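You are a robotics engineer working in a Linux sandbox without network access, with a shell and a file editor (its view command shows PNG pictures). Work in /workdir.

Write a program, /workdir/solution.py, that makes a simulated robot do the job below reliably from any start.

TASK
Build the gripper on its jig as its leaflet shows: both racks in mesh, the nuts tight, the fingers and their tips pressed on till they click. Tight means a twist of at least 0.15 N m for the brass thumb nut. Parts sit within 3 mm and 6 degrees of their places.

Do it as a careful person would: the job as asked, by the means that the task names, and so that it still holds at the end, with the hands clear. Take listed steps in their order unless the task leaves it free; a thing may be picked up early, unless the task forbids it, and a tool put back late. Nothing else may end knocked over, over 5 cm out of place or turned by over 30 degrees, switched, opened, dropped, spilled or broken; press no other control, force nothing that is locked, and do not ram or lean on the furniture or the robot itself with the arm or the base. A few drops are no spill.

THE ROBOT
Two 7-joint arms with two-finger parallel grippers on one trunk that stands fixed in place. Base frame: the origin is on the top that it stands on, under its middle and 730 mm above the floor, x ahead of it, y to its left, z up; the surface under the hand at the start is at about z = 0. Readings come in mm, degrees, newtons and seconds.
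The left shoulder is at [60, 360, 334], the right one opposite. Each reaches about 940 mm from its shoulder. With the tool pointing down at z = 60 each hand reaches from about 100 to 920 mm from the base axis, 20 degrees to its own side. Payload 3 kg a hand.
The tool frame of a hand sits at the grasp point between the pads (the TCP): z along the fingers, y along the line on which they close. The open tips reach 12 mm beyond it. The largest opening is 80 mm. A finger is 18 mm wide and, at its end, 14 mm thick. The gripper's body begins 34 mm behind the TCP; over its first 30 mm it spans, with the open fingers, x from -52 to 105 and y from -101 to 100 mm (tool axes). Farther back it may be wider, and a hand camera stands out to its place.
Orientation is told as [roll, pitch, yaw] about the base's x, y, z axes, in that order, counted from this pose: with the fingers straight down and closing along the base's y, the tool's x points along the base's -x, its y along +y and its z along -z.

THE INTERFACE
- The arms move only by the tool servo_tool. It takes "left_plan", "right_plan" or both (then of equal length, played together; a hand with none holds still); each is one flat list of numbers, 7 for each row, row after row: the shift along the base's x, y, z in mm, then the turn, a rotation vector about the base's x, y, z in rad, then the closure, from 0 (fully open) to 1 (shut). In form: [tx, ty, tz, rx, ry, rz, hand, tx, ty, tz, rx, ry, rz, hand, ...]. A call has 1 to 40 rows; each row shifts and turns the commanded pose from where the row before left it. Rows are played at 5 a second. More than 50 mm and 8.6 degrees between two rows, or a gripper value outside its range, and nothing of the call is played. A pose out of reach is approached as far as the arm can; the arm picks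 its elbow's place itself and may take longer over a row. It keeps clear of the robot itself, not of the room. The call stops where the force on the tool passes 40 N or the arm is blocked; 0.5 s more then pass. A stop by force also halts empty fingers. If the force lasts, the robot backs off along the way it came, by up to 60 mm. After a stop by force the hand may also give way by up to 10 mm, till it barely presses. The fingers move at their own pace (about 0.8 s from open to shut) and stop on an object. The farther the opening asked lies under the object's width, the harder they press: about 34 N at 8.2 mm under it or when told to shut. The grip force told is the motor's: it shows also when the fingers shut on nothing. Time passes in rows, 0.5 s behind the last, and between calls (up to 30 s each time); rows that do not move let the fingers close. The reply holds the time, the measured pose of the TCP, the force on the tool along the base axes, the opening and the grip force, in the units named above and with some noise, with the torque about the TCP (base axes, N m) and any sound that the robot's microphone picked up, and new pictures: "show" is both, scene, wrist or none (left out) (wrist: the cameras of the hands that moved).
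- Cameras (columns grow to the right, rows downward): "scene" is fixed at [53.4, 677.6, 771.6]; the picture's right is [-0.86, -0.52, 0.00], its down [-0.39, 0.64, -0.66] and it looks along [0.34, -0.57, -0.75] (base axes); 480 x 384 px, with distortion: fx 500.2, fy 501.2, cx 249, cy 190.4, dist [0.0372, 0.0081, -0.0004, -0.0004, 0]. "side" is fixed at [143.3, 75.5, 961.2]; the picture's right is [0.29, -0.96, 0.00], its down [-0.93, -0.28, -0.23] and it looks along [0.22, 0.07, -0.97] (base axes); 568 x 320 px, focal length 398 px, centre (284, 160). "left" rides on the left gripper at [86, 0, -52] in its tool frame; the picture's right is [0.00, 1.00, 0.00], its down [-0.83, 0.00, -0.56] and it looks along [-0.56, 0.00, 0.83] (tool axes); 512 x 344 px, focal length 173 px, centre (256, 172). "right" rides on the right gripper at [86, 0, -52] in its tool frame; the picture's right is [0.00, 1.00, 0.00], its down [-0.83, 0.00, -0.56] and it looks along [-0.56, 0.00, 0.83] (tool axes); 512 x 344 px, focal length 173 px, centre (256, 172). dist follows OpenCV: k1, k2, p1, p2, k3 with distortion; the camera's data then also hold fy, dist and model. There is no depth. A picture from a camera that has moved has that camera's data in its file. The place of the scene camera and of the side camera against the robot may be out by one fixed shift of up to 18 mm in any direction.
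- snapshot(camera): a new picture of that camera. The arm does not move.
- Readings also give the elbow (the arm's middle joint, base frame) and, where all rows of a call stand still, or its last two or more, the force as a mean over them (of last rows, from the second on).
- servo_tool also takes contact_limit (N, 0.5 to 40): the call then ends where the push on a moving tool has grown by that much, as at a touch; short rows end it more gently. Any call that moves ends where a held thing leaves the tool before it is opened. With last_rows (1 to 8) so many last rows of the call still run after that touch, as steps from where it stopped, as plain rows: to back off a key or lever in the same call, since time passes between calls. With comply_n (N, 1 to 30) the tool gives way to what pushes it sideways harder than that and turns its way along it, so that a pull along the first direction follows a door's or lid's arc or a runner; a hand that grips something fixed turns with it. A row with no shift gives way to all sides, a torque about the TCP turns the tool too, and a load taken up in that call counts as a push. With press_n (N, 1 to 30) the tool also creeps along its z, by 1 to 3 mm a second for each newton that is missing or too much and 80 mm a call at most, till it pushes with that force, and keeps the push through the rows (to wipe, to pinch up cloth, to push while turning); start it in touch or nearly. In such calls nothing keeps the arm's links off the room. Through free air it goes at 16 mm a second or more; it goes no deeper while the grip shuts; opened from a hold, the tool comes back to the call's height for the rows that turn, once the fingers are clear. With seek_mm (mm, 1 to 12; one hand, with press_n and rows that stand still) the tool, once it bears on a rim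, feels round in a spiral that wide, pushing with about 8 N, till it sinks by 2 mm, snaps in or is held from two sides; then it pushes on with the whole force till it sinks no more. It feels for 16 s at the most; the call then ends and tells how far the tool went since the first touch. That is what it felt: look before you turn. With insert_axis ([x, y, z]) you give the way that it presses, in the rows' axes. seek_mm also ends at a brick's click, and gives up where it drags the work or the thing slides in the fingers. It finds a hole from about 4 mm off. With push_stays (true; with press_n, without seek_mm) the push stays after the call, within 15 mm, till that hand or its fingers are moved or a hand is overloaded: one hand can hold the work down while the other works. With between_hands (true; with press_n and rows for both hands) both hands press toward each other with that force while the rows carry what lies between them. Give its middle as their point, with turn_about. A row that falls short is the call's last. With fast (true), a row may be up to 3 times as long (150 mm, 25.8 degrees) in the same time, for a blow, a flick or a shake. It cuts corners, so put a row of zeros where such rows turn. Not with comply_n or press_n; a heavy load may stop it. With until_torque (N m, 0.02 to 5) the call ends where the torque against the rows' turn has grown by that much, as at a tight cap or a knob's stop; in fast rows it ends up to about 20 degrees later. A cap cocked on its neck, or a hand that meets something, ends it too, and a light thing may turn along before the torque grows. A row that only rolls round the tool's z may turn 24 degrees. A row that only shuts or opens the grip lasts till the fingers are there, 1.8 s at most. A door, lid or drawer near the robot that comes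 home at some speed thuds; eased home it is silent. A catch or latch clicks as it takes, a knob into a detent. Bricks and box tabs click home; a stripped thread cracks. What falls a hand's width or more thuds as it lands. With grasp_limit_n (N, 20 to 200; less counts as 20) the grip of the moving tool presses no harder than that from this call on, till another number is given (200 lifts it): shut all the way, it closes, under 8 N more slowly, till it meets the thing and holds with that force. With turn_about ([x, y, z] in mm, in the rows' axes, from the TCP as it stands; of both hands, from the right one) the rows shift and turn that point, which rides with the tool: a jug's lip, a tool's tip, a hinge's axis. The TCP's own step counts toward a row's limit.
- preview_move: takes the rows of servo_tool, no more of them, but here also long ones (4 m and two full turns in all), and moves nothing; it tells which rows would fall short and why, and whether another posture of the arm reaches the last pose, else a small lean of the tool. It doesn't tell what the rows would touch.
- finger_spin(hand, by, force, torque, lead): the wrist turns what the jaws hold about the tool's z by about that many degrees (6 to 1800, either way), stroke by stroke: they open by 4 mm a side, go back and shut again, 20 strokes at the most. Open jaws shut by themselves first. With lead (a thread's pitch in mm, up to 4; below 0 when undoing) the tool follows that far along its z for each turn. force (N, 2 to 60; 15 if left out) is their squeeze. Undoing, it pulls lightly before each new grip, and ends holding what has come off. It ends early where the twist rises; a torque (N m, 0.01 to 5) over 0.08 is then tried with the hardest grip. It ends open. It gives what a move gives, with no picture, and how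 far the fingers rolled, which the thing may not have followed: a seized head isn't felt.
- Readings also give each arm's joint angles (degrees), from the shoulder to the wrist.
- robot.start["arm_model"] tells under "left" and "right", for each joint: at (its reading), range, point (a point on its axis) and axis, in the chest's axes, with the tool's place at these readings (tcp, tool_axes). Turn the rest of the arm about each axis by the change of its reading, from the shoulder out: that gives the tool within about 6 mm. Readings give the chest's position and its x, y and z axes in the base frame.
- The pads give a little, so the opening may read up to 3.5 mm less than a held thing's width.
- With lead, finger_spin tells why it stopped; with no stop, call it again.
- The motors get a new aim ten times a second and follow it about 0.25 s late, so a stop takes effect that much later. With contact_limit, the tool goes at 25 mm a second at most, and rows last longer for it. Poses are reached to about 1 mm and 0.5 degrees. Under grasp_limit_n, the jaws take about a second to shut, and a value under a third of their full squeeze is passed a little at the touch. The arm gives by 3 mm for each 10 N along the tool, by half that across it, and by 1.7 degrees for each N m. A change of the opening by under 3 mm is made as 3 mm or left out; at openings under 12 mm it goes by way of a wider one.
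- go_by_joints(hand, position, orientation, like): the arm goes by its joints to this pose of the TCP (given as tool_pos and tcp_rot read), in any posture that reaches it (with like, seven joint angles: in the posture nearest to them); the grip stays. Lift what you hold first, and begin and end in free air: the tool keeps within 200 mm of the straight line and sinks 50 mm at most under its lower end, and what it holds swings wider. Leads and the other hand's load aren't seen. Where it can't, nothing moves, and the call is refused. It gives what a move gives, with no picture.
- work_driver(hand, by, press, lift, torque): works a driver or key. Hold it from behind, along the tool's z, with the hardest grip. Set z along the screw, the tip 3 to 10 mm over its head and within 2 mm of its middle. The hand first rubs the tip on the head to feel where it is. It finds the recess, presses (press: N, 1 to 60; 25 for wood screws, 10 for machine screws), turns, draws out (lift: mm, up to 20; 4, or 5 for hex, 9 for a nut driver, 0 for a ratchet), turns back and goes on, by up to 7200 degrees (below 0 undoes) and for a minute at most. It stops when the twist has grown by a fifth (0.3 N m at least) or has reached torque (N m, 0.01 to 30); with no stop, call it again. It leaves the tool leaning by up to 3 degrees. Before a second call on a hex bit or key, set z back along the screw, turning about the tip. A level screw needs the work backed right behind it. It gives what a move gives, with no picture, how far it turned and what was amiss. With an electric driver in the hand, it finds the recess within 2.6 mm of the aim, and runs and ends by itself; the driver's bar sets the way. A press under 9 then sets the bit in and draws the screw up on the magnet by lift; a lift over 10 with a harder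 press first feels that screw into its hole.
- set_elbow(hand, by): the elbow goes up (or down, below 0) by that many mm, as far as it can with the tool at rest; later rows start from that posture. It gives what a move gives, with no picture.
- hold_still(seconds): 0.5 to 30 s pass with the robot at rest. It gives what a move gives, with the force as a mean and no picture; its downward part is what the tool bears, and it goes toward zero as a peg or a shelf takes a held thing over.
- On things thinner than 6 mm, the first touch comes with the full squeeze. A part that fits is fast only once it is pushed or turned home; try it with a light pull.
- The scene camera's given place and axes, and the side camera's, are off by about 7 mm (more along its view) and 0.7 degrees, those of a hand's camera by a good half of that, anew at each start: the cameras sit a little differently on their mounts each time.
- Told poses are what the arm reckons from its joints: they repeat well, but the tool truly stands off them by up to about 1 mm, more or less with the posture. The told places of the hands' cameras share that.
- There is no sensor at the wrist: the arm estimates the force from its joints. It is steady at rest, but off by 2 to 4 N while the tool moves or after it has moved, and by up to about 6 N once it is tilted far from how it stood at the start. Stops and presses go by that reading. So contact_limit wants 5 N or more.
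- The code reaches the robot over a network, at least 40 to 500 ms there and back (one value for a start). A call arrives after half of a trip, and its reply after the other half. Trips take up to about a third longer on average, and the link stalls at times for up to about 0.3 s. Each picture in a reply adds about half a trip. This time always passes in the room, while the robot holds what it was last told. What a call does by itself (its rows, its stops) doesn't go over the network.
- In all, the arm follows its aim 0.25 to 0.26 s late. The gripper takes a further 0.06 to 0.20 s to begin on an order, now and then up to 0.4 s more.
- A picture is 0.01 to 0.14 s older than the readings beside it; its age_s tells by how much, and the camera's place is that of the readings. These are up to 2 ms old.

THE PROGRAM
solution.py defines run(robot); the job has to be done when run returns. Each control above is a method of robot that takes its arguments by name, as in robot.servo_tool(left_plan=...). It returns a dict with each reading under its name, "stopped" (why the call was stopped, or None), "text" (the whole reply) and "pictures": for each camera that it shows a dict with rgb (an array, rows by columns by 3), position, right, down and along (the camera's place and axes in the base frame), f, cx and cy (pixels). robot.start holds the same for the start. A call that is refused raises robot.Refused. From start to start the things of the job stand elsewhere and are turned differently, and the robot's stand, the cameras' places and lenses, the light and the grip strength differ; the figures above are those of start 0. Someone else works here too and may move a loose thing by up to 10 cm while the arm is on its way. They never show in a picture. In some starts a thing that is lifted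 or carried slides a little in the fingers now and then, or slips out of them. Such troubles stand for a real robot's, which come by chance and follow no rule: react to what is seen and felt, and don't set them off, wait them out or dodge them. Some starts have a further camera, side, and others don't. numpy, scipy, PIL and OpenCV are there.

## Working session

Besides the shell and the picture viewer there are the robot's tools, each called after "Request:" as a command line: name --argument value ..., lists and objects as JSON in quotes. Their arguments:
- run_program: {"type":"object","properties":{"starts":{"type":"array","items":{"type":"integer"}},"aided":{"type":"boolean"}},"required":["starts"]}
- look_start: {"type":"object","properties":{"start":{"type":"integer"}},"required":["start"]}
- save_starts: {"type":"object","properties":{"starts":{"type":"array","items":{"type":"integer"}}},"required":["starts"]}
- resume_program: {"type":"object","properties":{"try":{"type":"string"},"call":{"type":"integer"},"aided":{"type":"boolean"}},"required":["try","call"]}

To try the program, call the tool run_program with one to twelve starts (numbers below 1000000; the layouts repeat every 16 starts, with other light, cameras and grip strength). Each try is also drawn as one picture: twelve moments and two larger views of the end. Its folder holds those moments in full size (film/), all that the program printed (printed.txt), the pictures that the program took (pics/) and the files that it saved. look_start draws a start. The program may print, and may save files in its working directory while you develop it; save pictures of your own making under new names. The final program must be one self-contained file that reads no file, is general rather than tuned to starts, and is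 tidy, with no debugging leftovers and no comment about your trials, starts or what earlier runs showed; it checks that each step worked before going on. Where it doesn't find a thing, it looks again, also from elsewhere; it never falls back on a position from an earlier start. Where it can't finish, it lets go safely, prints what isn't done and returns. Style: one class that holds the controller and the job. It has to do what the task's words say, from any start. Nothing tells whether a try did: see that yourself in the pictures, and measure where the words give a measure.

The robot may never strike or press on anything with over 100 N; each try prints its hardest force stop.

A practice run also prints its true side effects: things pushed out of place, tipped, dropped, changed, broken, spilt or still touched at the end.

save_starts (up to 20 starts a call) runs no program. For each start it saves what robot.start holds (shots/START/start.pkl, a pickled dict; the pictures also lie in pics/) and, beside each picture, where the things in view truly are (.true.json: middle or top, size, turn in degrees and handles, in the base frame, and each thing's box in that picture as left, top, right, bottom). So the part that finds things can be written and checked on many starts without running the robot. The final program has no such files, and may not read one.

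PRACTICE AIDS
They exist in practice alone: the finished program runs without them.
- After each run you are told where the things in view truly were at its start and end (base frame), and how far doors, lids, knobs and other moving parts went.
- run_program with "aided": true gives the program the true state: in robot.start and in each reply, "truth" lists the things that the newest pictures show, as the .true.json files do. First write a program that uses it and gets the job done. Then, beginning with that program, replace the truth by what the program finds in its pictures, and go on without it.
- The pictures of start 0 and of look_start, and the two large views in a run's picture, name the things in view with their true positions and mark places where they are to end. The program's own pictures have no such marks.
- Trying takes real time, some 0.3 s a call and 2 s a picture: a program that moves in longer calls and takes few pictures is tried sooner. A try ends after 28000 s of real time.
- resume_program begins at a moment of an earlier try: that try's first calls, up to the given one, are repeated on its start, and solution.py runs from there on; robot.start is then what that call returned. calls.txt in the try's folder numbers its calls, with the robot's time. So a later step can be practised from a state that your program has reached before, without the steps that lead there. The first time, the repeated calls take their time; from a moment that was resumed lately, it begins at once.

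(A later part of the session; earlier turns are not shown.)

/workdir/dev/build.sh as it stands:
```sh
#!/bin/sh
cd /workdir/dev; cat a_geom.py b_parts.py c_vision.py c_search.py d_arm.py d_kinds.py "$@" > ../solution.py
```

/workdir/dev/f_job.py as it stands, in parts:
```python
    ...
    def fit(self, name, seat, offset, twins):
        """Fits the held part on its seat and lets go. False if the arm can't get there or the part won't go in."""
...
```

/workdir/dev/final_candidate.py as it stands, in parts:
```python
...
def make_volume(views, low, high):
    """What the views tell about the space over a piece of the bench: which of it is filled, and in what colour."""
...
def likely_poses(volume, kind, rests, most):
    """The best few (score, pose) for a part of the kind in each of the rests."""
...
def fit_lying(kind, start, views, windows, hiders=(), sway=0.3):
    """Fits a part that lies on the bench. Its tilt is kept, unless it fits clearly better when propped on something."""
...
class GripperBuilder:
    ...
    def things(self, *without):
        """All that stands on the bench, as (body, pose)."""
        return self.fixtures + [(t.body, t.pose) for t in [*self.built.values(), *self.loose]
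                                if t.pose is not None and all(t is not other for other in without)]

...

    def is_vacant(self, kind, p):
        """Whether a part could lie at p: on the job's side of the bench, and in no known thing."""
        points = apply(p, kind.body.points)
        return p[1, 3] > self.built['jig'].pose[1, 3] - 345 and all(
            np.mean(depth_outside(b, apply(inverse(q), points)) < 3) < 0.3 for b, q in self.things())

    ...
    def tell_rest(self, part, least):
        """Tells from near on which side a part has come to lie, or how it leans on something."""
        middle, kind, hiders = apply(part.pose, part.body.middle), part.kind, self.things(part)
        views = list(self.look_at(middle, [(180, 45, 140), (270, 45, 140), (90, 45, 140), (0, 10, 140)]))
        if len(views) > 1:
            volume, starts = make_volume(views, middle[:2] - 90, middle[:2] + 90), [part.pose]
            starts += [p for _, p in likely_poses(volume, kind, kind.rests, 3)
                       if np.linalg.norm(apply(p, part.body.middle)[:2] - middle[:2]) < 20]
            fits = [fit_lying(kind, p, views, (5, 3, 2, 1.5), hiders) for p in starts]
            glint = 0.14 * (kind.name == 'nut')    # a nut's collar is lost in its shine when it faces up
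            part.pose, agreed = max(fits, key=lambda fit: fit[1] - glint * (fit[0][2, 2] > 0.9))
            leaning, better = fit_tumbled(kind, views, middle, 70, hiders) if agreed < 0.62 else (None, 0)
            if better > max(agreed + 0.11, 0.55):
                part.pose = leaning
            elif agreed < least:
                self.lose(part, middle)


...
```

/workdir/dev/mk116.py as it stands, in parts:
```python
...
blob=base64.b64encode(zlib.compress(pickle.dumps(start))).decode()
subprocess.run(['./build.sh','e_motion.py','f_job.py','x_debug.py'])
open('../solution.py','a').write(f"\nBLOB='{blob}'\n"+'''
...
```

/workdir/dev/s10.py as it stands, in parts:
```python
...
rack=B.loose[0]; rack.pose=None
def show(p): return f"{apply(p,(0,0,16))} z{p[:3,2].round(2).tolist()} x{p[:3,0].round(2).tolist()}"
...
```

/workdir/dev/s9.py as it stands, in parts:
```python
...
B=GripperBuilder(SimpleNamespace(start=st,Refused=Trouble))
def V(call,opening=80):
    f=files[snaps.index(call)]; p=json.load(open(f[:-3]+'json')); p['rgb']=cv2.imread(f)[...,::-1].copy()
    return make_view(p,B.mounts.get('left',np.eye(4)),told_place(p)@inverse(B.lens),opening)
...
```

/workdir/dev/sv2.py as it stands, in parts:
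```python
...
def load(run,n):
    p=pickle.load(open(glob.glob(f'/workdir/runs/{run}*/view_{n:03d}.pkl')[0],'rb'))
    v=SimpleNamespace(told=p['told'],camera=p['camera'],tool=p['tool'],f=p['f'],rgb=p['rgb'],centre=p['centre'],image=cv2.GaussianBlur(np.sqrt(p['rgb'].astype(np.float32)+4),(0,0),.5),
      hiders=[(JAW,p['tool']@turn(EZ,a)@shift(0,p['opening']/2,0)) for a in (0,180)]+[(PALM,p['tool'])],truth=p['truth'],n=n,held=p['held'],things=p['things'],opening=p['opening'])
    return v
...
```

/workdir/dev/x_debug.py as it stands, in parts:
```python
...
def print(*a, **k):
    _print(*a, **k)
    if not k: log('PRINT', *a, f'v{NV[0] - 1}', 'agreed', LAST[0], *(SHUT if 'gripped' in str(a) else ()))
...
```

Request:
resume_program --try "046_start116" --call 375 --aided true

```text
start 116: the program ran to its end; ended at 739 s after 181 calls; force stops 0; side effects: gr rack0 is still touched; picture: runs/055_start116/film.png
truly, at the start (base frame, mm): gear motor middle [385.0, 220.0, 32.0], turned 108.0 degrees; motor housing middle [236.0, 236.0, 18.0], turned -170.0 degrees; rack guide middle [109.0, 181.0, 7.0], turned -76.0 degrees; brass pinion middle [309.0, 244.0, 12.0], turned 149.0 degrees; slotted cover middle [432.0, -95.0, 15.0], turned -90.0 degrees; toothed rack middle [331.0, 337.0, 16.0], turned 176.0 degrees; toothed rack middle [442.0, 178.0, 16.0], turned 70.0 degrees; brass thumb nut middle [206.0, -162.0, 8.0], turned 157.0 degrees; gripper finger middle [226.0, 133.0, 6.0], turned -145.0 degrees; rubber fingertip middle [352.0, -182.0, 8.0], turned -32.0 degrees; brass thumb nut middle [434.0, -182.0, 8.0], turned 24.0 degrees; gripper finger middle [181.0, 11.0, 6.0], turned -139.0 degrees; rubber fingertip middle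 [217.0, -53.0, 8.0], turned 142.0 degrees; gripper leaflet middle [596.0, 75.0, 133.0], turned -90.0 degrees
truly, at the end (base frame, mm): motor housing middle [348.0, 75.0, 44.0], turned -90.0 degrees; rack guide middle [346.0, 75.0, 68.0], turned -90.0 degrees; brass pinion middle [347.0, 75.0, 77.0], turned -125.0 degrees; slotted cover middle [432.0, -95.0, 15.0], turned -90.0 degrees; toothed rack middle [333.0, 90.0, 83.0], turned -90.0 degrees; toothed rack middle [360.0, 60.0, 81.0], turned 90.0 degrees; brass thumb nut middle [206.0, -162.0, 8.0], turned 157.0 degrees; gripper finger middle [226.0, 133.0, 6.0], turned -145.0 degrees; rubber fingertip middle [352.0, -182.0, 8.0], turned -32.0 degrees; brass thumb nut middle [434.0, -182.0, 8.0], turned 24.0 degrees; gripper finger middle [181.0, 11.0, 6.0], turned -139.0 degrees; rubber fingertip middle [217.0, -53.0, 8.0], turned 142.0 degrees; gripper leaflet middle [596.0, 75.0, 133.0], turned -90.0 degrees; motor bridge middle [317.0, -315.0, 5.0], turned -90.0 degrees
jumps 0 mean [-0.7  0.   0.2] [1.2, 0.6, 1.8] [ 347.   75.   77. -125.  360.   60.   81.   90.]
```

```bash
cd /workdir; cp dev/final_candidate.py solution.py
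```

```text
(no output)
```

```bash
cd /workdir/dev; python - <<'EOF'
def sub(f,a,b):
    s=open(f).read(); assert s.count(a)==1,(f,a,s.count(a)); open(f,'w').write(s.replace(a,b))
sub('e_motion.py','''    def is_vacant(self, kind, p):
        """Whether a part could lie at p: on the job's side of the bench, and in no known thing."""''','''    def is_vacant(self, kind, p, *without):
        """Whether a part could lie at p: on the job's side of the bench, and in no known thing."""''')
sub('e_motion.py',"< 3) < 0.3 for b, q in self.things())","< 3) < 0.3 for b, q in self.things(*without))")
sub('e_motion.py',"""            glint = 0.14""","""            fits = [fit for fit in fits if self.is_vacant(kind, fit[0], part)] or fits
            glint = 0.14""")
EOF
./build.sh e_motion.py f_job.py; diff final_candidate.py ../solution.py; cat > s12.py <<'EOF'
from s10 import *
vs=[V(c) for c in (681,685,688,691)]
B.look_at=lambda *a: vs
vol=make_volume(vs,np.array([400,30]),np.array([580,210]))
for s,q in likely_poses(vol,rack.kind,rack.kind.rests,3):
    q,b=fit_lying(rack.kind,q,vs,(5,3,2,1.5),B.things(rack)); print('  lying',show(q),round(b,2),B.is_vacant(rack.kind,q,rack))
rack.pose=pickle.load(open('s11.pkl','rb')); print('true pose vacant', B.is_vacant(rack.kind,rack.pose,rack))
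for p in B.loose:
    if p.pose is not None: print(p.kind.name,B.is_vacant(p.kind,p.pose,p),end='; ')
EOF
python s12.py; cd ..; python -c "import solution"; cp solution.py dev/final_candidate2.py; md5sum solution.py
```

```text
1205c1205
<     def is_vacant(self, kind, p):
---
>     def is_vacant(self, kind, p, *without):
1209c1209
<             np.mean(depth_outside(b, apply(inverse(q), points)) < 3) < 0.3 for b, q in self.things())
---
>             np.mean(depth_outside(b, apply(inverse(q), points)) < 3) < 0.3 for b, q in self.things(*without))
1295a1296
>             fits = [fit for fit in fits if self.is_vacant(kind, fit[0], part)] or fits
  lying [505.76 161.29  17.24] z[-0.0, 0.0, 1.0] x[0.0, -1.0, 0.0] 0.29 False
  lying [483.06 116.07  16.43] z[-0.0, -0.0, 1.0] x[0.34, -0.94, -0.0] 0.22 True
  lying [505.8  181.74  17.14] z[0.0, 0.0, 1.0] x[-0.01, -1.0, 0.0] 0.38 False
  lying [473.12 112.55   4.97] z[-0.94, -0.35, -0.0] x[0.35, -0.94, 0.0] 0.25 True
  lying [493.45  77.43   4.71] z[-1.0, -0.0, -0.0] x[0.0, -1.0, -0.0] 0.35 False
  lying [493.33 161.07   4.06] z[-1.0, -0.0, -0.0] x[0.0, -1.0, -0.0] 0.37 False
  lying [490.61 121.98   4.31] z[0.81, 0.58, -0.11] x[0.58, -0.82, 0.0] 0.17 True
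  lying [498.15  83.63   3.59] z[-0.63, -0.77, -0.11] x[-0.77, 0.63, -0.0] 0.27 False
  lying [515.85 167.31   4.48] z[0.99, -0.0, -0.11] x[-0.0, -1.0, -0.0] 0.58 False
true pose vacant True
rack True; cover True; nut True; nut True; finger True; finger True; tip True; tip True; b4071e4fd5732cba7e6776772e313b6d  solution.py
```

Request:
run_program --starts '[119,120,121,122,123,124,125,126,127,128,129,130]' --aided false

```text
start 119: the program ran to its end; ended at 2086 s after 1270 calls; force stops 0; side effects: none; picture: runs/056_start119/film.png
truly, at the start (base frame, mm): gear motor middle [458.0, 302.0, 32.0], turned -159.0 degrees; motor housing middle [444.0, 392.0, 18.0], turned -14.0 degrees; rack guide middle [148.0, 37.0, 7.0], turned 71.0 degrees; brass pinion middle [136.0, 222.0, 12.0], turned -44.0 degrees; slotted cover middle [432.0, 5.0, 15.0], turned -90.0 degrees; toothed rack middle [265.0, 407.0, 16.0], turned 158.0 degrees; toothed rack middle [168.0, -112.0, 16.0], turned -153.0 degrees; brass thumb nut middle [365.0, 389.0, 8.0], turned 31.0 degrees; gripper finger middle [199.0, 231.0, 6.0], turned -177.0 degrees; rubber fingertip middle [106.0, 160.0, 8.0], turned 9.0 degrees; brass thumb nut middle [452.0, 116.0, 8.0], turned 21.0 degrees; gripper finger middle [349.0, 70.0, 6.0], turned 67.0 degrees; rubber fingertip middle [331.0, 318.0, 8.0], turned -172.0 degrees; gripper leaflet middle [596.0, 175.0, 133.0], turned -90.0 degrees
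truly, at the end (base frame, mm): gear motor middle [347.0, 175.0, 52.0], turned -173.0 degrees; motor housing middle [347.0, 175.0, 44.0], turned -90.0 degrees; rack guide middle [346.0, 175.0, 68.0], turned -90.0 degrees; brass pinion middle [347.0, 175.0, 77.0], turned -42.0 degrees; slotted cover middle [346.0, 175.0, 78.0], turned 90.0 degrees; toothed rack middle [333.0, 189.0, 81.0], turned -89.0 degrees; toothed rack middle [359.0, 160.0, 81.0], turned 90.0 degrees; brass thumb nut middle [314.0, 175.0, 89.0], turned 104.0 degrees; gripper finger middle [343.0, 209.0, 115.0], turned -89.0 degrees; rubber fingertip middle [351.0, 205.0, 141.0], turned 90.0 degrees; brass thumb nut middle [380.0, 175.0, 89.0], turned -24.0 degrees; gripper finger middle [350.0, 140.0, 115.0], turned 91.0 degrees; rubber fingertip middle [342.0, 144.0, 142.0], turned -90.0 degrees; turntable base middle [357.0, -495.0, 48.0], turned -90.0 degrees; turntable leaflet middle [596.0, -495.0, 133.0], turned -90.0 degrees; ball post middle [293.0, -680.0, 30.0], turned -90.0 degrees
truly, parts that move: top grey drawer unit drawer slides from 0 (shut) to 455 (open) mm: 0 at the start, 0 to 0 on the way, 0 at the end
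The gripper is built.

start 120: the program ran to its end; ended at 2546 s after 1595 calls; force stops 0; side effects: none; picture: runs/056_start120/film.png
truly, at the start (base frame, mm): gear motor middle [393.0, -42.0, 32.0], turned 19.0 degrees; motor housing middle [461.0, 331.0, 18.0], turned 77.0 degrees; rack guide middle [343.0, 311.0, 7.0], turned -101.0 degrees; brass pinion middle [197.0, 284.0, 12.0], turned -131.0 degrees; slotted cover middle [482.0, -45.0, 15.0], turned -90.0 degrees; toothed rack middle [298.0, 425.0, 16.0], turned -49.0 degrees; toothed rack middle [316.0, 151.0, 16.0], turned -39.0 degrees; brass thumb nut middle [505.0, 120.0, 8.0], turned -95.0 degrees; gripper finger middle [425.0, -159.0, 6.0], turned -73.0 degrees; rubber fingertip middle [124.0, -95.0, 8.0], turned 67.0 degrees; brass thumb nut middle [135.0, 44.0, 8.0], turned 136.0 degrees; gripper finger middle [310.0, -4.0, 6.0], turned 7.0 degrees; rubber fingertip middle [403.0, 24.0, 8.0], turned 172.0 degrees; idler wheel middle [487.0, -280.0, 6.0], turned -90.0 degrees; gripper leaflet middle [638.0, 139.0, 133.0], turned -91.0 degrees; can motor middle [507.0, -360.0, 20.0], turned -90.0 degrees
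truly, at the end (base frame, mm): gear motor middle [397.0, 125.0, 52.0], turned 82.0 degrees; motor housing middle [396.0, 125.0, 44.0], turned 90.0 degrees; rack guide middle [397.0, 125.0, 68.0], turned -89.0 degrees; brass pinion middle [397.0, 125.0, 77.0], turned 89.0 degrees; slotted cover middle [396.0, 124.0, 78.0], turned -90.0 degrees; toothed rack middle [410.0, 109.0, 81.0], turned 90.0 degrees; toothed rack middle [383.0, 140.0, 81.0], turned -90.0 degrees; brass thumb nut middle [430.0, 125.0, 89.0], turned -23.0 degrees; gripper finger middle [402.0, 88.0, 116.0], turned 90.0 degrees; rubber fingertip middle [124.0, -95.0, 8.0], turned 67.0 degrees; brass thumb nut middle [364.0, 125.0, 89.0], turned -70.0 degrees; gripper finger middle [44.0, 41.0, 6.0], turned 167.0 degrees; rubber fingertip middle [331.0, -86.0, 8.0], turned 0.0 degrees; turntable base middle [407.0, -545.0, 48.0], turned -90.0 degrees; black knurled nut middle [257.0, -540.0, 8.0], turned -90.0 degrees; drive roller middle [257.0, -485.0, 7.0], turned -90.0 degrees
truly, parts that move: top grey drawer unit drawer slides from 0 (shut) to 455 (open) mm: 0 at the start, 0 to 0 on the way, 0 at the end
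Trying again: the cover slipped out of the fingers.
Trying again: the finger slipped out of the fingers.
Trying again: the arm was stopped on its way.
Trying again: no way to take a finger.
Trying again: no finger was found.
Trying again: no way to take a finger.
Trying again: the finger can't be taken as it seems to lie.
Trying again: no way to take a finger.
Trying again: no way to take a finger.
Trying again: the finger can't be taken as it seems to lie.
Trying again: no way to take a finger.
Trying again: no way to take a finger.
Trying again: the finger can't be taken as it seems to lie.
Trying again: no way to take a finger.
Trying again: no way to take a finger.
Trying again: the finger can't be taken as it seems to lie.
Trying again: no way to take a finger.
Trying again: no way to take a finger.
Trying again: the finger can't be taken as it seems to lie.
Trying again: no way to take a finger.
Trying again: no way to take a finger.
Trying again: the finger can't be taken as it seems to lie.
Trying again: no way to take a finger.
Trying again: no way to take a finger.
Trying again: the finger can't be taken as it seems to lie.
Trying again: no way to take a finger.
Not done: the second finger isn't fitted; the first tip isn't fitted; the second tip isn't fitted.

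start 121: the program ran to its end; ended at 1555 s after 1008 calls; force stops 0; side effects: none; picture: runs/056_start121/film.png
truly, at the start (base frame, mm): gear motor middle [300.0, 270.0, 32.0], turned 98.0 degrees; motor housing middle [447.0, 582.0, 18.0], turned -2.0 degrees; rack guide middle [131.0, 489.0, 7.0], turned 114.0 degrees; brass pinion middle [511.0, 322.0, 12.0], turned 20.0 degrees; slotted cover middle [409.0, 110.0, 3.0], turned -67.0 degrees; toothed rack middle [451.0, 451.0, 16.0], turned -153.0 degrees; toothed rack middle [239.0, 130.0, 16.0], turned -154.0 degrees; brass thumb nut middle [212.0, 309.0, 8.0], turned -53.0 degrees; gripper finger middle [266.0, 511.0, 6.0], turned 71.0 degrees; rubber fingertip middle [354.0, 488.0, 8.0], turned 100.0 degrees; brass thumb nut middle [230.0, 351.0, 8.0], turned -165.0 degrees; gripper finger middle [303.0, 410.0, 6.0], turned 73.0 degrees; rubber fingertip middle [418.0, 213.0, 8.0], turned 25.0 degrees; idler wheel middle [487.0, -80.0, 6.0], turned -90.0 degrees; motor bridge middle [367.0, -65.0, 5.0], turned -90.0 degrees; can motor middle [507.0, -160.0, 20.0], turned -90.0 degrees
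truly, at the end (base frame, mm): gear motor middle [397.0, 325.0, 52.0], turned 85.0 degrees; motor housing middle [397.0, 325.0, 44.0], turned -90.0 degrees; rack guide middle [397.0, 325.0, 68.0], turned -90.0 degrees; brass pinion middle [397.0, 325.0, 77.0], turned 23.0 degrees; slotted cover middle [396.0, 325.0, 78.0], turned -90.0 degrees; toothed rack middle [410.0, 309.0, 81.0], turned 90.0 degrees; toothed rack middle [383.0, 339.0, 81.0], turned -90.0 degrees; brass thumb nut middle [364.0, 325.0, 89.0], turned -96.0 degrees; gripper finger middle [393.0, 359.0, 116.0], turned -90.0 degrees; rubber fingertip middle [400.0, 355.0, 141.0], turned 90.0 degrees; brass thumb nut middle [430.0, 325.0, 89.0], turned -8.0 degrees; gripper finger middle [400.0, 289.0, 115.0], turned 90.0 degrees; rubber fingertip middle [392.0, 293.0, 141.0], turned -90.0 degrees; ball post middle [343.0, -530.0, 30.0], turned -90.0 degrees; marker peg middle [291.0, -530.0, 28.0], turned -90.0 degrees; ball post middle [343.0, -580.0, 30.0], turned -90.0 degrees
The gripper is built.

start 122: the program ran to its end; ended at 1494 s after 1126 calls; force stops 0; side effects: none; picture: runs/056_start122/film.png
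truly, at the start (base frame, mm): gear motor middle [176.0, 268.0, 32.0], turned 98.0 degrees; motor housing middle [426.0, 300.0, 18.0], turned -152.0 degrees; rack guide middle [274.0, 186.0, 7.0], turned -174.0 degrees; brass pinion middle [362.0, -176.0, 12.0], turned 147.0 degrees; slotted cover middle [400.0, -47.0, 3.0], turned -88.0 degrees; toothed rack middle [400.0, 420.0, 16.0], turned 60.0 degrees; toothed rack middle [276.0, 86.0, 16.0], turned -85.0 degrees; brass thumb nut middle [311.0, 354.0, 8.0], turned 123.0 degrees; gripper finger middle [112.0, 129.0, 6.0], turned -79.0 degrees; rubber fingertip middle [215.0, 60.0, 8.0], turned -10.0 degrees; brass thumb nut middle [162.0, 212.0, 8.0], turned 26.0 degrees; gripper finger middle [426.0, -191.0, 6.0], turned 66.0 degrees; rubber fingertip middle [261.0, -48.0, 8.0], turned 86.0 degrees; gripper leaflet middle [644.0, 147.0, 133.0], turned -91.0 degrees; idler wheel middle [487.0, -280.0, 6.0], turned -90.0 degrees; can motor middle [507.0, -360.0, 20.0], turned -90.0 degrees
truly, at the end (base frame, mm): gear motor middle [397.0, 125.0, 52.0], turned -74.0 degrees; motor housing middle [396.0, 124.0, 43.0], turned -89.0 degrees; rack guide middle [397.0, 125.0, 68.0], turned 90.0 degrees; brass pinion middle [396.0, 126.0, 77.0], turned 91.0 degrees; slotted cover middle [396.0, 126.0, 78.0], turned -90.0 degrees; toothed rack middle [409.0, 111.0, 81.0], turned 90.0 degrees; toothed rack middle [383.0, 141.0, 81.0], turned -90.0 degrees; brass thumb nut middle [364.0, 125.0, 89.0], turned 178.0 degrees; gripper finger middle [393.0, 161.0, 115.0], turned -90.0 degrees; rubber fingertip middle [392.0, 95.0, 141.0], turned -90.0 degrees; brass thumb nut middle [430.0, 125.0, 89.0], turned 56.0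 degrees; gripper finger middle [400.0, 91.0, 115.0], turned 89.0 degrees; rubber fingertip middle [401.0, 157.0, 141.0], turned 90.0 degrees; turntable base middle [407.0, -545.0, 48.0], turned -90.0 degrees; black knurled nut middle [257.0, -540.0, 8.0], turned -90.0 degrees; drive roller middle [257.0, -485.0, 7.0], turned -90.0 degrees
Trying again: the finger slipped out of the fingers.
Trying again: the tip has slid in the fingers.
The gripper is built.

start 123: the program ran to its end; ended at 2242 s after 1231 calls; force stops 0; side effects: none; picture: runs/056_start123/film.png
truly, at the start (base frame, mm): gear motor middle [240.0, 85.0, 32.0], turned -13.0 degrees; motor housing middle [445.0, 362.0, 18.0], turned 97.0 degrees; rack guide middle [333.0, 239.0, 7.0], turned -113.0 degrees; brass pinion middle [441.0, 87.0, 12.0], turned -172.0 degrees; slotted cover middle [432.0, -95.0, 15.0], turned -90.0 degrees; toothed rack middle [167.0, 226.0, 16.0], turned 165.0 degrees; toothed rack middle [148.0, -119.0, 16.0], turned 114.0 degrees; brass thumb nut middle [192.0, 59.0, 8.0], turned 123.0 degrees; gripper finger middle [63.0, -97.0, 6.0], turned -121.0 degrees; rubber fingertip middle [310.0, -36.0, 8.0], turned -38.0 degrees; brass thumb nut middle [231.0, 148.0, 8.0], turned 39.0 degrees; gripper finger middle [89.0, 132.0, 6.0], turned -56.0 degrees; rubber fingertip middle [361.0, -123.0, 8.0], turned -108.0 degrees; gripper leaflet middle [589.0, 85.0, 133.0], turned -89.0 degrees; idler wheel middle [437.0, -330.0, 6.0], turned -90.0 degrees; can motor middle [457.0, -410.0, 20.0], turned -90.0 degrees
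truly, at the end (base frame, mm): gear motor middle [347.0, 75.0, 52.0], turned -6.0 degrees; motor housing middle [346.0, 75.0, 43.0], turned 90.0 degrees; rack guide middle [347.0, 75.0, 68.0], turned -90.0 degrees; brass pinion middle [347.0, 75.0, 77.0], turned -11.0 degrees; slotted cover middle [346.0, 75.0, 78.0], turned -89.0 degrees; toothed rack middle [333.0, 90.0, 81.0], turned -90.0 degrees; toothed rack middle [360.0, 60.0, 81.0], turned 91.0 degrees; brass thumb nut middle [314.0, 75.0, 89.0], turned 120.0 degrees; gripper finger middle [340.0, 110.0, 116.0], turned -90.0 degrees; rubber fingertip middle [343.0, 44.0, 141.0], turned -90.0 degrees; brass thumb nut middle [380.0, 75.0, 89.0], turned -100.0 degrees; gripper finger middle [350.0, 40.0, 115.0], turned 90.0 degrees; rubber fingertip middle [346.0, 106.0, 142.0], turned 90.0 degrees; turntable base middle [357.0, -595.0, 48.0], turned -90.0 degrees; turntable leaflet middle [596.0, -595.0, 133.0], turned -90.0 degrees; drum wheel middle [372.0, -400.0, 11.0], turned -90.0 degrees
Trying again: the guide wasn't gripped well.
Trying again: a guide is not where it was.
Trying again: the guide can't be taken as it seems to lie.
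Trying again: the rack slipped out of the fingers.
The gripper is built.

start 124: the program ran to its end; ended at 1850 s after 1211 calls; force stops 2, the hardest at 45 N; side effects: none; picture: runs/056_start124/film.png
truly, at the start (base frame, mm): gear motor middle [285.0, 163.0, 32.0], turned 157.0 degrees; motor housing middle [419.0, 350.0, 18.0], turned -52.0 degrees; rack guide middle [252.0, 268.0, 7.0], turned 163.0 degrees; brass pinion middle [197.0, 18.0, 12.0], turned -159.0 degrees; slotted cover middle [433.0, -132.0, 15.0], turned -90.0 degrees; toothed rack middle [288.0, -9.0, 16.0], turned -163.0 degrees; toothed rack middle [439.0, 84.0, 16.0], turned 108.0 degrees; brass thumb nut middle [195.0, -94.0, 8.0], turned 1.0 degrees; gripper finger middle [103.0, -90.0, 6.0], turned -172.0 degrees; rubber fingertip middle [134.0, 170.0, 8.0], turned -72.0 degrees; brass thumb nut middle [447.0, 154.0, 8.0], turned -29.0 degrees; gripper finger middle [155.0, 90.0, 6.0], turned -112.0 degrees; rubber fingertip middle [250.0, 40.0, 8.0], turned -174.0 degrees; gripper leaflet middle [590.0, 62.0, 133.0], turned -90.0 degrees; idler wheel middle [437.0, -330.0, 6.0], turned -90.0 degrees
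truly, at the end (base frame, mm): gear motor middle [346.0, 75.0, 52.0], turned -111.0 degrees; motor housing middle [346.0, 75.0, 44.0], turned -90.0 degrees; rack guide middle [346.0, 75.0, 68.0], turned 90.0 degrees; brass pinion middle [346.0, 75.0, 77.0], turned -18.0 degrees; slotted cover middle [346.0, 74.0, 78.0], turned 90.0 degrees; toothed rack middle [333.0, 90.0, 81.0], turned -90.0 degrees; toothed rack middle [359.0, 60.0, 81.0], turned 90.0 degrees; brass thumb nut middle [380.0, 75.0, 89.0], turned -15.0 degrees; gripper finger middle [343.0, 110.0, 115.0], turned -90.0 degrees; rubber fingertip middle [342.0, 44.0, 141.0], turned -90.0 degrees; brass thumb nut middle [314.0, 75.0, 89.0], turned -113.0 degrees; gripper finger middle [349.0, 40.0, 115.0], turned 89.0 degrees; rubber fingertip middle [351.0, 106.0, 141.0], turned 90.0 degrees; turntable base middle [357.0, -595.0, 48.0], turned -90.0 degrees; turntable leaflet middle [596.0, -595.0, 133.0], turned -90.0 degrees; drum wheel middle [372.0, -400.0, 11.0], turned -90.0 degrees
truly, parts that move: top grey drawer unit drawer slides from 0 (shut) to 455 (open) mm: 0 at the start, 0 to 0 on the way, 0 at the end
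Trying again: the finger has slid in the fingers.
Trying again: the arm was stopped on its way.
Trying again: the arm was stopped on its way.
Trying again: a finger is not where it was.
Trying again: the arm was stopped on its way.
The gripper is built.

start 125: the program ran to its end; ended at 1719 s after 1185 calls; force stops 0; side effects: none; picture: runs/056_start125/film.png
truly, at the start (base frame, mm): gear motor middle [568.0, 496.0, 32.0], turned -167.0 degrees; motor housing middle [486.0, 458.0, 18.0], turned 73.0 degrees; rack guide middle [286.0, 336.0, 7.0], turned 31.0 degrees; brass pinion middle [194.0, 234.0, 12.0], turned 133.0 degrees; slotted cover middle [402.0, 33.0, 3.0], turned -72.0 degrees; toothed rack middle [452.0, 354.0, 16.0], turned 95.0 degrees; toothed rack middle [210.0, 113.0, 16.0], turned 68.0 degrees; brass thumb nut middle [490.0, 185.0, 8.0], turned 95.0 degrees; gripper finger middle [306.0, -35.0, 6.0], turned -100.0 degrees; rubber fingertip middle [288.0, 240.0, 8.0], turned 14.0 degrees; brass thumb nut middle [216.0, 47.0, 8.0], turned -12.0 degrees; gripper finger middle [293.0, 161.0, 6.0], turned -28.0 degrees; rubber fingertip middle [136.0, 65.0, 8.0], turned 58.0 degrees; gripper leaflet middle [646.0, 225.0, 133.0], turned -90.0 degrees; idler wheel middle [487.0, -180.0, 6.0], turned -90.0 degrees
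truly, at the end (base frame, mm): gear motor middle [397.0, 225.0, 52.0], turned 56.0 degrees; motor housing middle [396.0, 224.0, 43.0], turned -90.0 degrees; rack guide middle [396.0, 225.0, 68.0], turned -90.0 degrees; brass pinion middle [397.0, 225.0, 77.0], turned -126.0 degrees; slotted cover middle [396.0, 225.0, 78.0], turned -90.0 degrees; toothed rack middle [409.0, 210.0, 81.0], turned 90.0 degrees; toothed rack middle [383.0, 240.0, 81.0], turned -90.0 degrees; brass thumb nut middle [430.0, 225.0, 89.0], turned 129.0 degrees; gripper finger middle [393.0, 260.0, 115.0], turned -89.0 degrees; rubber fingertip middle [392.0, 194.0, 141.0], turned -90.0 degrees; brass thumb nut middle [364.0, 225.0, 89.0], turned 170.0 degrees; gripper finger middle [400.0, 189.0, 115.0], turned 90.0 degrees; rubber fingertip middle [401.0, 256.0, 141.0], turned 90.0 degrees; ball post middle [343.0, -630.0, 30.0], turned -90.0 degrees; marker peg middle [291.0, -630.0, 28.0], turned -90.0 degrees; turntable base middle [407.0, -445.0, 48.0], turned -90.0 degrees
Trying again: a pinion is not where it was.
The gripper is built.

start 126: the program ran to its end; ended at 1603 s after 961 calls; force stops 0; side effects: none; picture: runs/056_start126/film.png
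truly, at the start (base frame, mm): gear motor middle [489.0, 117.0, 32.0], turned 174.0 degrees; motor housing middle [467.0, 249.0, 18.0], turned -113.0 degrees; rack guide middle [202.0, 278.0, 7.0], turned -152.0 degrees; brass pinion middle [341.0, 261.0, 12.0], turned -5.0 degrees; slotted cover middle [482.0, -45.0, 15.0], turned -90.0 degrees; toothed rack middle [310.0, 420.0, 16.0], turned 93.0 degrees; toothed rack middle [375.0, -3.0, 16.0], turned 13.0 degrees; brass thumb nut middle [365.0, 347.0, 8.0], turned 53.0 degrees; gripper finger middle [124.0, 59.0, 6.0], turned -104.0 degrees; rubber fingertip middle [187.0, 114.0, 8.0], turned 138.0 degrees; brass thumb nut middle [315.0, 116.0, 8.0], turned 5.0 degrees; gripper finger middle [286.0, -17.0, 6.0], turned -57.0 degrees; rubber fingertip middle [293.0, 59.0, 8.0], turned -18.0 degrees; gripper leaflet middle [646.0, 125.0, 133.0], turned -90.0 degrees; idler wheel middle [487.0, -280.0, 6.0], turned -90.0 degrees; can motor middle [507.0, -360.0, 20.0], turned -90.0 degrees
truly, at the end (base frame, mm): gear motor middle [396.0, 125.0, 52.0], turned 168.0 degrees; motor housing middle [397.0, 125.0, 44.0], turned -90.0 degrees; rack guide middle [396.0, 124.0, 68.0], turned -90.0 degrees; brass pinion middle [396.0, 125.0, 77.0], turned -87.0 degrees; slotted cover middle [396.0, 125.0, 78.0], turned -91.0 degrees; toothed rack middle [410.0, 111.0, 81.0], turned 90.0 degrees; toothed rack middle [383.0, 139.0, 81.0], turned -90.0 degrees; brass thumb nut middle [430.0, 125.0, 89.0], turned 123.0 degrees; gripper finger middle [393.0, 160.0, 115.0], turned -90.0 degrees; rubber fingertip middle [401.0, 155.0, 141.0], turned 90.0 degrees; brass thumb nut middle [364.0, 125.0, 89.0], turned 28.0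 degrees; gripper finger middle [400.0, 90.0, 115.0], turned 90.0 degrees; rubber fingertip middle [392.0, 95.0, 141.0], turned -89.0 degrees; turntable base middle [407.0, -545.0, 48.0], turned -90.0 degrees; black knurled nut middle [257.0, -540.0, 8.0], turned -90.0 degrees; drive roller middle [257.0, -485.0, 7.0], turned -90.0 degrees
truly, parts that move: top grey drawer unit drawer slides from 0 (shut) to 455 (open) mm: 0 at the start, 0 to 0 on the way, 0 at the end
Trying again: the pinion slipped out of the fingers.
The gripper is built.

start 127: the program ran to its end; ended at 1911 s after 1234 calls; force stops 0; side effects: none; picture: runs/056_start127/film.png
truly, at the start (base frame, mm): gear motor middle [257.0, 70.0, 32.0], turned -174.0 degrees; motor housing middle [475.0, 407.0, 18.0], turned 135.0 degrees; rack guide middle [310.0, 421.0, 7.0], turned 64.0 degrees; brass pinion middle [268.0, 243.0, 12.0], turned -4.0 degrees; slotted cover middle [482.0, 5.0, 15.0], turned -90.0 degrees; toothed rack middle [347.0, 315.0, 16.0], turned -8.0 degrees; toothed rack middle [271.0, 194.0, 16.0], turned 152.0 degrees; brass thumb nut middle [427.0, 280.0, 8.0], turned 136.0 degrees; gripper finger middle [242.0, 127.0, 6.0], turned 161.0 degrees; rubber fingertip middle [147.0, 0.0, 8.0], turned 103.0 degrees; brass thumb nut middle [512.0, 141.0, 8.0], turned 163.0 degrees; gripper finger middle [361.0, 21.0, 6.0], turned 107.0 degrees; rubber fingertip middle [241.0, -16.0, 8.0], turned -19.0 degrees; gripper leaflet middle [646.0, 175.0, 133.0], turned -90.0 degrees
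truly, at the end (base frame, mm): gear motor middle [397.0, 175.0, 52.0], turned 10.0 degrees; motor housing middle [397.0, 175.0, 44.0], turned -90.0 degrees; rack guide middle [397.0, 175.0, 68.0], turned -90.0 degrees; brass pinion middle [397.0, 175.0, 77.0], turned -18.0 degrees; slotted cover middle [397.0, 175.0, 78.0], turned 90.0 degrees; toothed rack middle [410.0, 160.0, 81.0], turned 89.0 degrees; toothed rack middle [384.0, 190.0, 81.0], turned -90.0 degrees; brass thumb nut middle [430.0, 175.0, 89.0], turned -80.0 degrees; gripper finger middle [394.0, 211.0, 115.0], turned -90.0 degrees; rubber fingertip middle [393.0, 144.0, 141.0], turned -90.0 degrees; brass thumb nut middle [364.0, 175.0, 89.0], turned 161.0 degrees; gripper finger middle [400.0, 140.0, 115.0], turned 90.0 degrees; rubber fingertip middle [402.0, 206.0, 141.0], turned 90.0 degrees; turntable base middle [407.0, -495.0, 48.0], turned -90.0 degrees; black knurled nut middle [257.0, -545.0, 8.0], turned -90.0 degrees; black knurled nut middle [257.0, -490.0, 8.0], turned -90.0 degrees
truly, parts that move: top grey drawer unit drawer slides from 0 (shut) to 455 (open) mm: 0 at the start, 0 to 0 on the way, 0 at the end
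Trying again: the nut slipped out of the fingers.
Trying again: the guide wasn't gripped well.
Trying again: a guide is not where it was.
Trying again: the guide can't be taken as it seems to lie.
Trying again: a finger is not where it was.
Trying again: the tip has slid in the fingers.
The gripper is built.

start 128: the program ran to its end; ended at 1470 s after 915 calls; force stops 0; side effects: none; picture: runs/056_start128/film.png
truly, at the start (base frame, mm): gear motor middle [509.0, 129.0, 32.0], turned 24.0 degrees; motor housing middle [273.0, 350.0, 18.0], turned -82.0 degrees; rack guide middle [162.0, 117.0, 7.0], turned -133.0 degrees; brass pinion middle [270.0, 248.0, 12.0], turned -47.0 degrees; slotted cover middle [482.0, 5.0, 15.0], turned -90.0 degrees; toothed rack middle [516.0, 220.0, 16.0], turned -78.0 degrees; toothed rack middle [373.0, 314.0, 16.0], turned -1.0 degrees; brass thumb nut middle [362.0, -5.0, 8.0], turned 179.0 degrees; gripper finger middle [297.0, 68.0, 6.0], turned 14.0 degrees; rubber fingertip middle [370.0, -58.0, 8.0], turned -63.0 degrees; brass thumb nut middle [314.0, -14.0, 8.0], turned 165.0 degrees; gripper finger middle [399.0, 55.0, 6.0], turned -86.0 degrees; rubber fingertip middle [300.0, 161.0, 8.0], turned -19.0 degrees; gripper leaflet middle [646.0, 175.0, 133.0], turned -90.0 degrees; idler wheel middle [487.0, -230.0, 6.0], turned -90.0 degrees; motor bridge middle [367.0, -215.0, 5.0], turned -90.0 degrees
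truly, at the end (base frame, mm): gear motor middle [397.0, 175.0, 52.0], turned 167.0 degrees; motor housing middle [396.0, 175.0, 43.0], turned 90.0 degrees; rack guide middle [397.0, 175.0, 68.0], turned 91.0 degrees; brass pinion middle [396.0, 174.0, 77.0], turned 95.0 degrees; slotted cover middle [396.0, 175.0, 78.0], turned 91.0 degrees; toothed rack middle [410.0, 158.0, 81.0], turned 90.0 degrees; toothed rack middle [383.0, 189.0, 81.0], turned -89.0 degrees; brass thumb nut middle [364.0, 175.0, 89.0], turned 107.0 degrees; gripper finger middle [401.0, 138.0, 115.0], turned 90.0 degrees; rubber fingertip middle [399.0, 204.0, 141.0], turned 90.0 degrees; brass thumb nut middle [430.0, 175.0, 89.0], turned 36.0 degrees; gripper finger middle [392.0, 209.0, 116.0], turned -90.0 degrees; rubber fingertip middle [393.0, 142.0, 141.0], turned -90.0 degrees; turntable base middle [407.0, -495.0, 48.0], turned -90.0 degrees; black knurled nut middle [257.0, -545.0, 8.0], turned -90.0 degrees; black knurled nut middle [257.0, -490.0, 8.0], turned -90.0 degrees
The gripper is built.

start 129: the program ran to its end; ended at 1500 s after 1099 calls; force stops 0; side effects: none; picture: runs/056_start129/film.png
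truly, at the start (base frame, mm): gear motor middle [503.0, 241.0, 32.0], turned 110.0 degrees; motor housing middle [275.0, 130.0, 18.0], turned -159.0 degrees; rack guide middle [301.0, 281.0, 7.0], turned -103.0 degrees; brass pinion middle [503.0, 58.0, 12.0], turned -168.0 degrees; slotted cover middle [482.0, -45.0, 15.0], turned -90.0 degrees; toothed rack middle [133.0, 195.0, 16.0], turned -145.0 degrees; toothed rack middle [226.0, -133.0, 16.0], turned -17.0 degrees; brass thumb nut middle [222.0, 389.0, 8.0], turned 88.0 degrees; gripper finger middle [171.0, -56.0, 6.0], turned 1.0 degrees; rubber fingertip middle [180.0, 134.0, 8.0], turned -145.0 degrees; brass thumb nut middle [171.0, 14.0, 8.0], turned 180.0 degrees; gripper finger middle [264.0, 2.0, 6.0], turned 31.0 degrees; rubber fingertip middle [114.0, 88.0, 8.0], turned 132.0 degrees; gripper leaflet middle [642.0, 118.0, 133.0], turned -92.0 degrees; idler wheel middle [487.0, -280.0, 6.0], turned -90.0 degrees; can motor middle [507.0, -360.0, 20.0], turned -90.0 degrees
truly, at the end (base frame, mm): gear motor middle [397.0, 125.0, 52.0], turned -72.0 degrees; motor housing middle [397.0, 125.0, 44.0], turned 90.0 degrees; rack guide middle [397.0, 125.0, 68.0], turned -91.0 degrees; brass pinion middle [397.0, 125.0, 77.0], turned -160.0 degrees; slotted cover middle [396.0, 124.0, 78.0], turned 90.0 degrees; toothed rack middle [383.0, 140.0, 81.0], turned -91.0 degrees; toothed rack middle [410.0, 110.0, 81.0], turned 89.0 degrees; brass thumb nut middle [430.0, 125.0, 89.0], turned 105.0 degrees; gripper finger middle [400.0, 90.0, 115.0], turned 90.0 degrees; rubber fingertip middle [392.0, 95.0, 141.0], turned -90.0 degrees; brass thumb nut middle [364.0, 125.0, 89.0], turned -128.0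 degrees; gripper finger middle [391.0, 160.0, 116.0], turned -91.0 degrees; rubber fingertip middle [397.0, 155.0, 142.0], turned 90.0 degrees; turntable base middle [407.0, -545.0, 48.0], turned -90.0 degrees; black knurled nut middle [257.0, -540.0, 8.0], turned -90.0 degrees; drive roller middle [257.0, -485.0, 7.0], turned -90.0 degrees
truly, parts that move: top grey drawer unit drawer slides from 0 (shut) to 455 (open) mm: 0 at the start, 0 to 0 on the way, 0 at the end
The gripper is built.

start 130: the program ran to its end; ended at 1721 s after 1019 calls; force stops 0; side effects: none; picture: runs/056_start130/film.png
truly, at the start (base frame, mm): gear motor middle [258.0, 208.0, 32.0], turned 55.0 degrees; motor housing middle [499.0, 365.0, 18.0], turned -75.0 degrees; rack guide middle [369.0, 242.0, 7.0], turned 59.0 degrees; brass pinion middle [506.0, 211.0, 12.0], turned -128.0 degrees; slotted cover middle [482.0, -95.0, 15.0], turned -90.0 degrees; toothed rack middle [230.0, 28.0, 16.0], turned 166.0 degrees; toothed rack middle [380.0, -231.0, 16.0], turned -114.0 degrees; brass thumb nut middle [503.0, 90.0, 8.0], turned -33.0 degrees; gripper finger middle [165.0, -53.0, 6.0], turned -96.0 degrees; rubber fingertip middle [291.0, 69.0, 8.0], turned -120.0 degrees; brass thumb nut middle [213.0, 183.0, 8.0], turned -170.0 degrees; gripper finger middle [313.0, -109.0, 6.0], turned 163.0 degrees; rubber fingertip middle [158.0, 20.0, 8.0], turned 129.0 degrees; gripper leaflet middle [644.0, 87.0, 133.0], turned -91.0 degrees; idler wheel middle [487.0, -330.0, 6.0], turned -90.0 degrees; can motor middle [507.0, -410.0, 20.0], turned -90.0 degrees
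truly, at the end (base frame, mm): gear motor middle [396.0, 75.0, 52.0], turned 139.0 degrees; motor housing middle [396.0, 74.0, 43.0], turned -90.0 degrees; rack guide middle [397.0, 75.0, 68.0], turned -90.0 degrees; brass pinion middle [396.0, 75.0, 77.0], turned 54.0 degrees; slotted cover middle [396.0, 75.0, 78.0], turned 91.0 degrees; toothed rack middle [409.0, 60.0, 81.0], turned 91.0 degrees; toothed rack middle [383.0, 90.0, 81.0], turned -89.0 degrees; brass thumb nut middle [364.0, 75.0, 89.0], turned 36.0 degrees; gripper finger middle [392.0, 110.0, 115.0], turned -89.0 degrees; rubber fingertip middle [399.0, 106.0, 141.0], turned 90.0 degrees; brass thumb nut middle [430.0, 75.0, 89.0], turned -152.0 degrees; gripper finger middle [400.0, 39.0, 115.0], turned 91.0 degrees; rubber fingertip middle [392.0, 44.0, 141.0], turned -90.0 degrees; turntable base middle [407.0, -595.0, 48.0], turned -90.0 degrees; drive roller middle [257.0, -535.0, 7.0], turned -90.0 degrees; speed knob middle [252.0, -480.0, 8.0], turned -90.0 degrees
The gripper is built.
```

```bash
md5sum /workdir/solution.py
```

```text
b4071e4fd5732cba7e6776772e313b6d  /workdir/solution.py
```

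```bash
cd /workdir; md5sum solution.py dev/final_candidate2.py; python3 -m py_compile solution.py && echo compiles; wc -l solution.py; ls runs | tail -15; ls runs/056_start120; tail -30 runs/056_start120/printed.txt
```

```text
b4071e4fd5732cba7e6776772e313b6d  solution.py
b4071e4fd5732cba7e6776772e313b6d  dev/final_candidate2.py
compiles
1854 solution.py
053_start116
054_start116
055_start116
056_start119
056_start120
056_start121
056_start122
056_start123
056_start124
056_start125
056_start126
056_start127
056_start128
056_start129
056_start130
calls.txt
film
film.png
pics
printed.txt
solution.py
Trying again: the cover slipped out of the fingers.
Trying again: the finger slipped out of the fingers.
Trying again: the arm was stopped on its way.
Trying again: no way to take a finger.
Trying again: no finger was found.
Trying again: no way to take a finger.
Trying again: the finger can't be taken as it seems to lie.
Trying again: no way to take a finger.
Trying again: no way to take a finger.
Trying again: the finger can't be taken as it seems to lie.
Trying again: no way to take a finger.
Trying again: no way to take a finger.
Trying again: the finger can't be taken as it seems to lie.
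Trying again: no way to take a finger.
Trying again: no way to take a finger.
Trying again: the finger can't be taken as it seems to lie.
Trying again: no way to take a finger.
Trying again: no way to take a finger.
Trying again: the finger can't be taken as it seems to lie.
Trying again: no way to take a finger.
Trying again: no way to take a finger.
Trying again: the finger can't be taken as it seems to lie.
Trying again: no way to take a finger.
Trying again: no way to take a finger.
Trying again: the finger can't be taken as it seems to lie.
Trying again: no way to take a finger.
Not done: the second finger isn't fitted; the first tip isn't fitted; the second tip isn't fitted.
```

View /workdir/runs/056_start120/film.png

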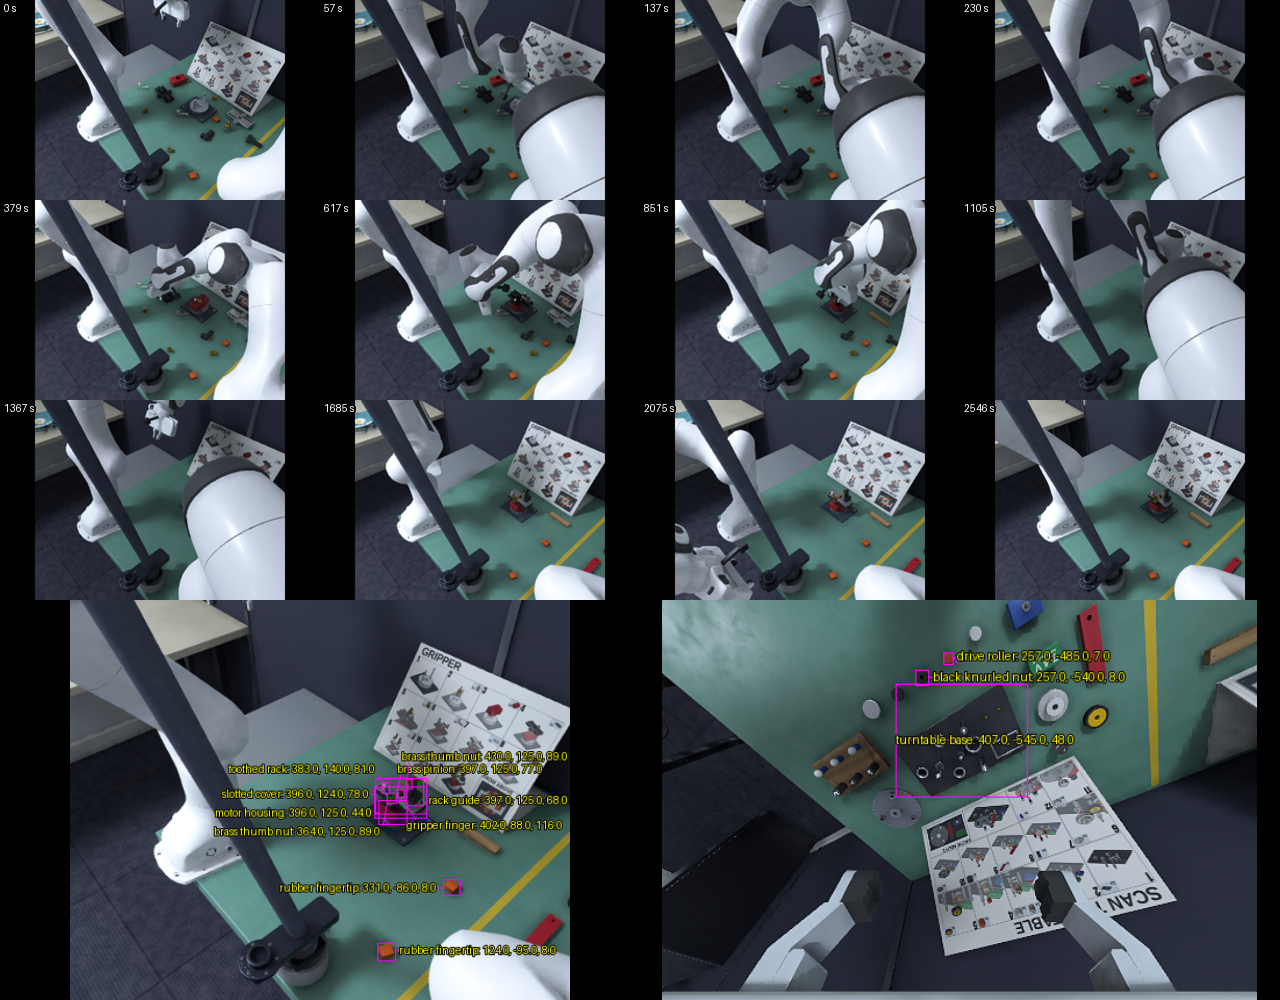

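```bash
cd /workdir; for d in runs/056_start*; do echo "== $d ($(md5sum < $d/solution.py | cut -c1-8))"; sort $d/printed.txt | uniq -c | sort -rn | head -12; done; grep -n -i "stop" runs/056_start120/calls.txt | head
```

```text
== runs/056_start119 (b4071e4f)
      1 The gripper is built.
== runs/056_start120 (b4071e4f)
     15 Trying again: no way to take a finger.
      7 Trying again: the finger can't be taken as it seems to lie.
      1 Trying again: the finger slipped out of the fingers.
      1 Trying again: the cover slipped out of the fingers.
      1 Trying again: the arm was stopped on its way.
      1 Trying again: no finger was found.
      1 Not done: the second finger isn't fitted; the first tip isn't fitted; the second tip isn't fitted.
== runs/056_start121 (b4071e4f)
      1 The gripper is built.
== runs/056_start122 (b4071e4f)
      1 Trying again: the tip has slid in the fingers.
      1 Trying again: the finger slipped out of the fingers.
      1 The gripper is built.
== runs/056_start123 (b4071e4f)
      1 Trying again: the rack slipped out of the fingers.
      1 Trying again: the guide wasn't gripped well.
      1 Trying again: the guide can't be taken as it seems to lie.
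      1 Trying again: a guide is not where it was.
      1 The gripper is built.
== runs/056_start124 (b4071e4f)
      3 Trying again: the arm was stopped on its way.
      1 Trying again: the finger has slid in the fingers.
      1 Trying again: a finger is not where it was.
      1 The gripper is built.
== runs/056_start125 (b4071e4f)
      1 Trying again: a pinion is not where it was.
      1 The gripper is built.
== runs/056_start126 (b4071e4f)
      1 Trying again: the pinion slipped out of the fingers.
      1 The gripper is built.
== runs/056_start127 (b4071e4f)
      1 Trying again: the tip has slid in the fingers.
      1 Trying again: the nut slipped out of the fingers.
      1 Trying again: the guide wasn't gripped well.
      1 Trying again: the guide can't be taken as it seems to lie.
      1 Trying again: a guide is not where it was.
      1 Trying again: a finger is not where it was.
      1 The gripper is built.
== runs/056_start128 (b4071e4f)
      1 The gripper is built.
== runs/056_start129 (b4071e4f)
      1 The gripper is built.
== runs/056_start130 (b4071e4f)
      1 The gripper is built.
```

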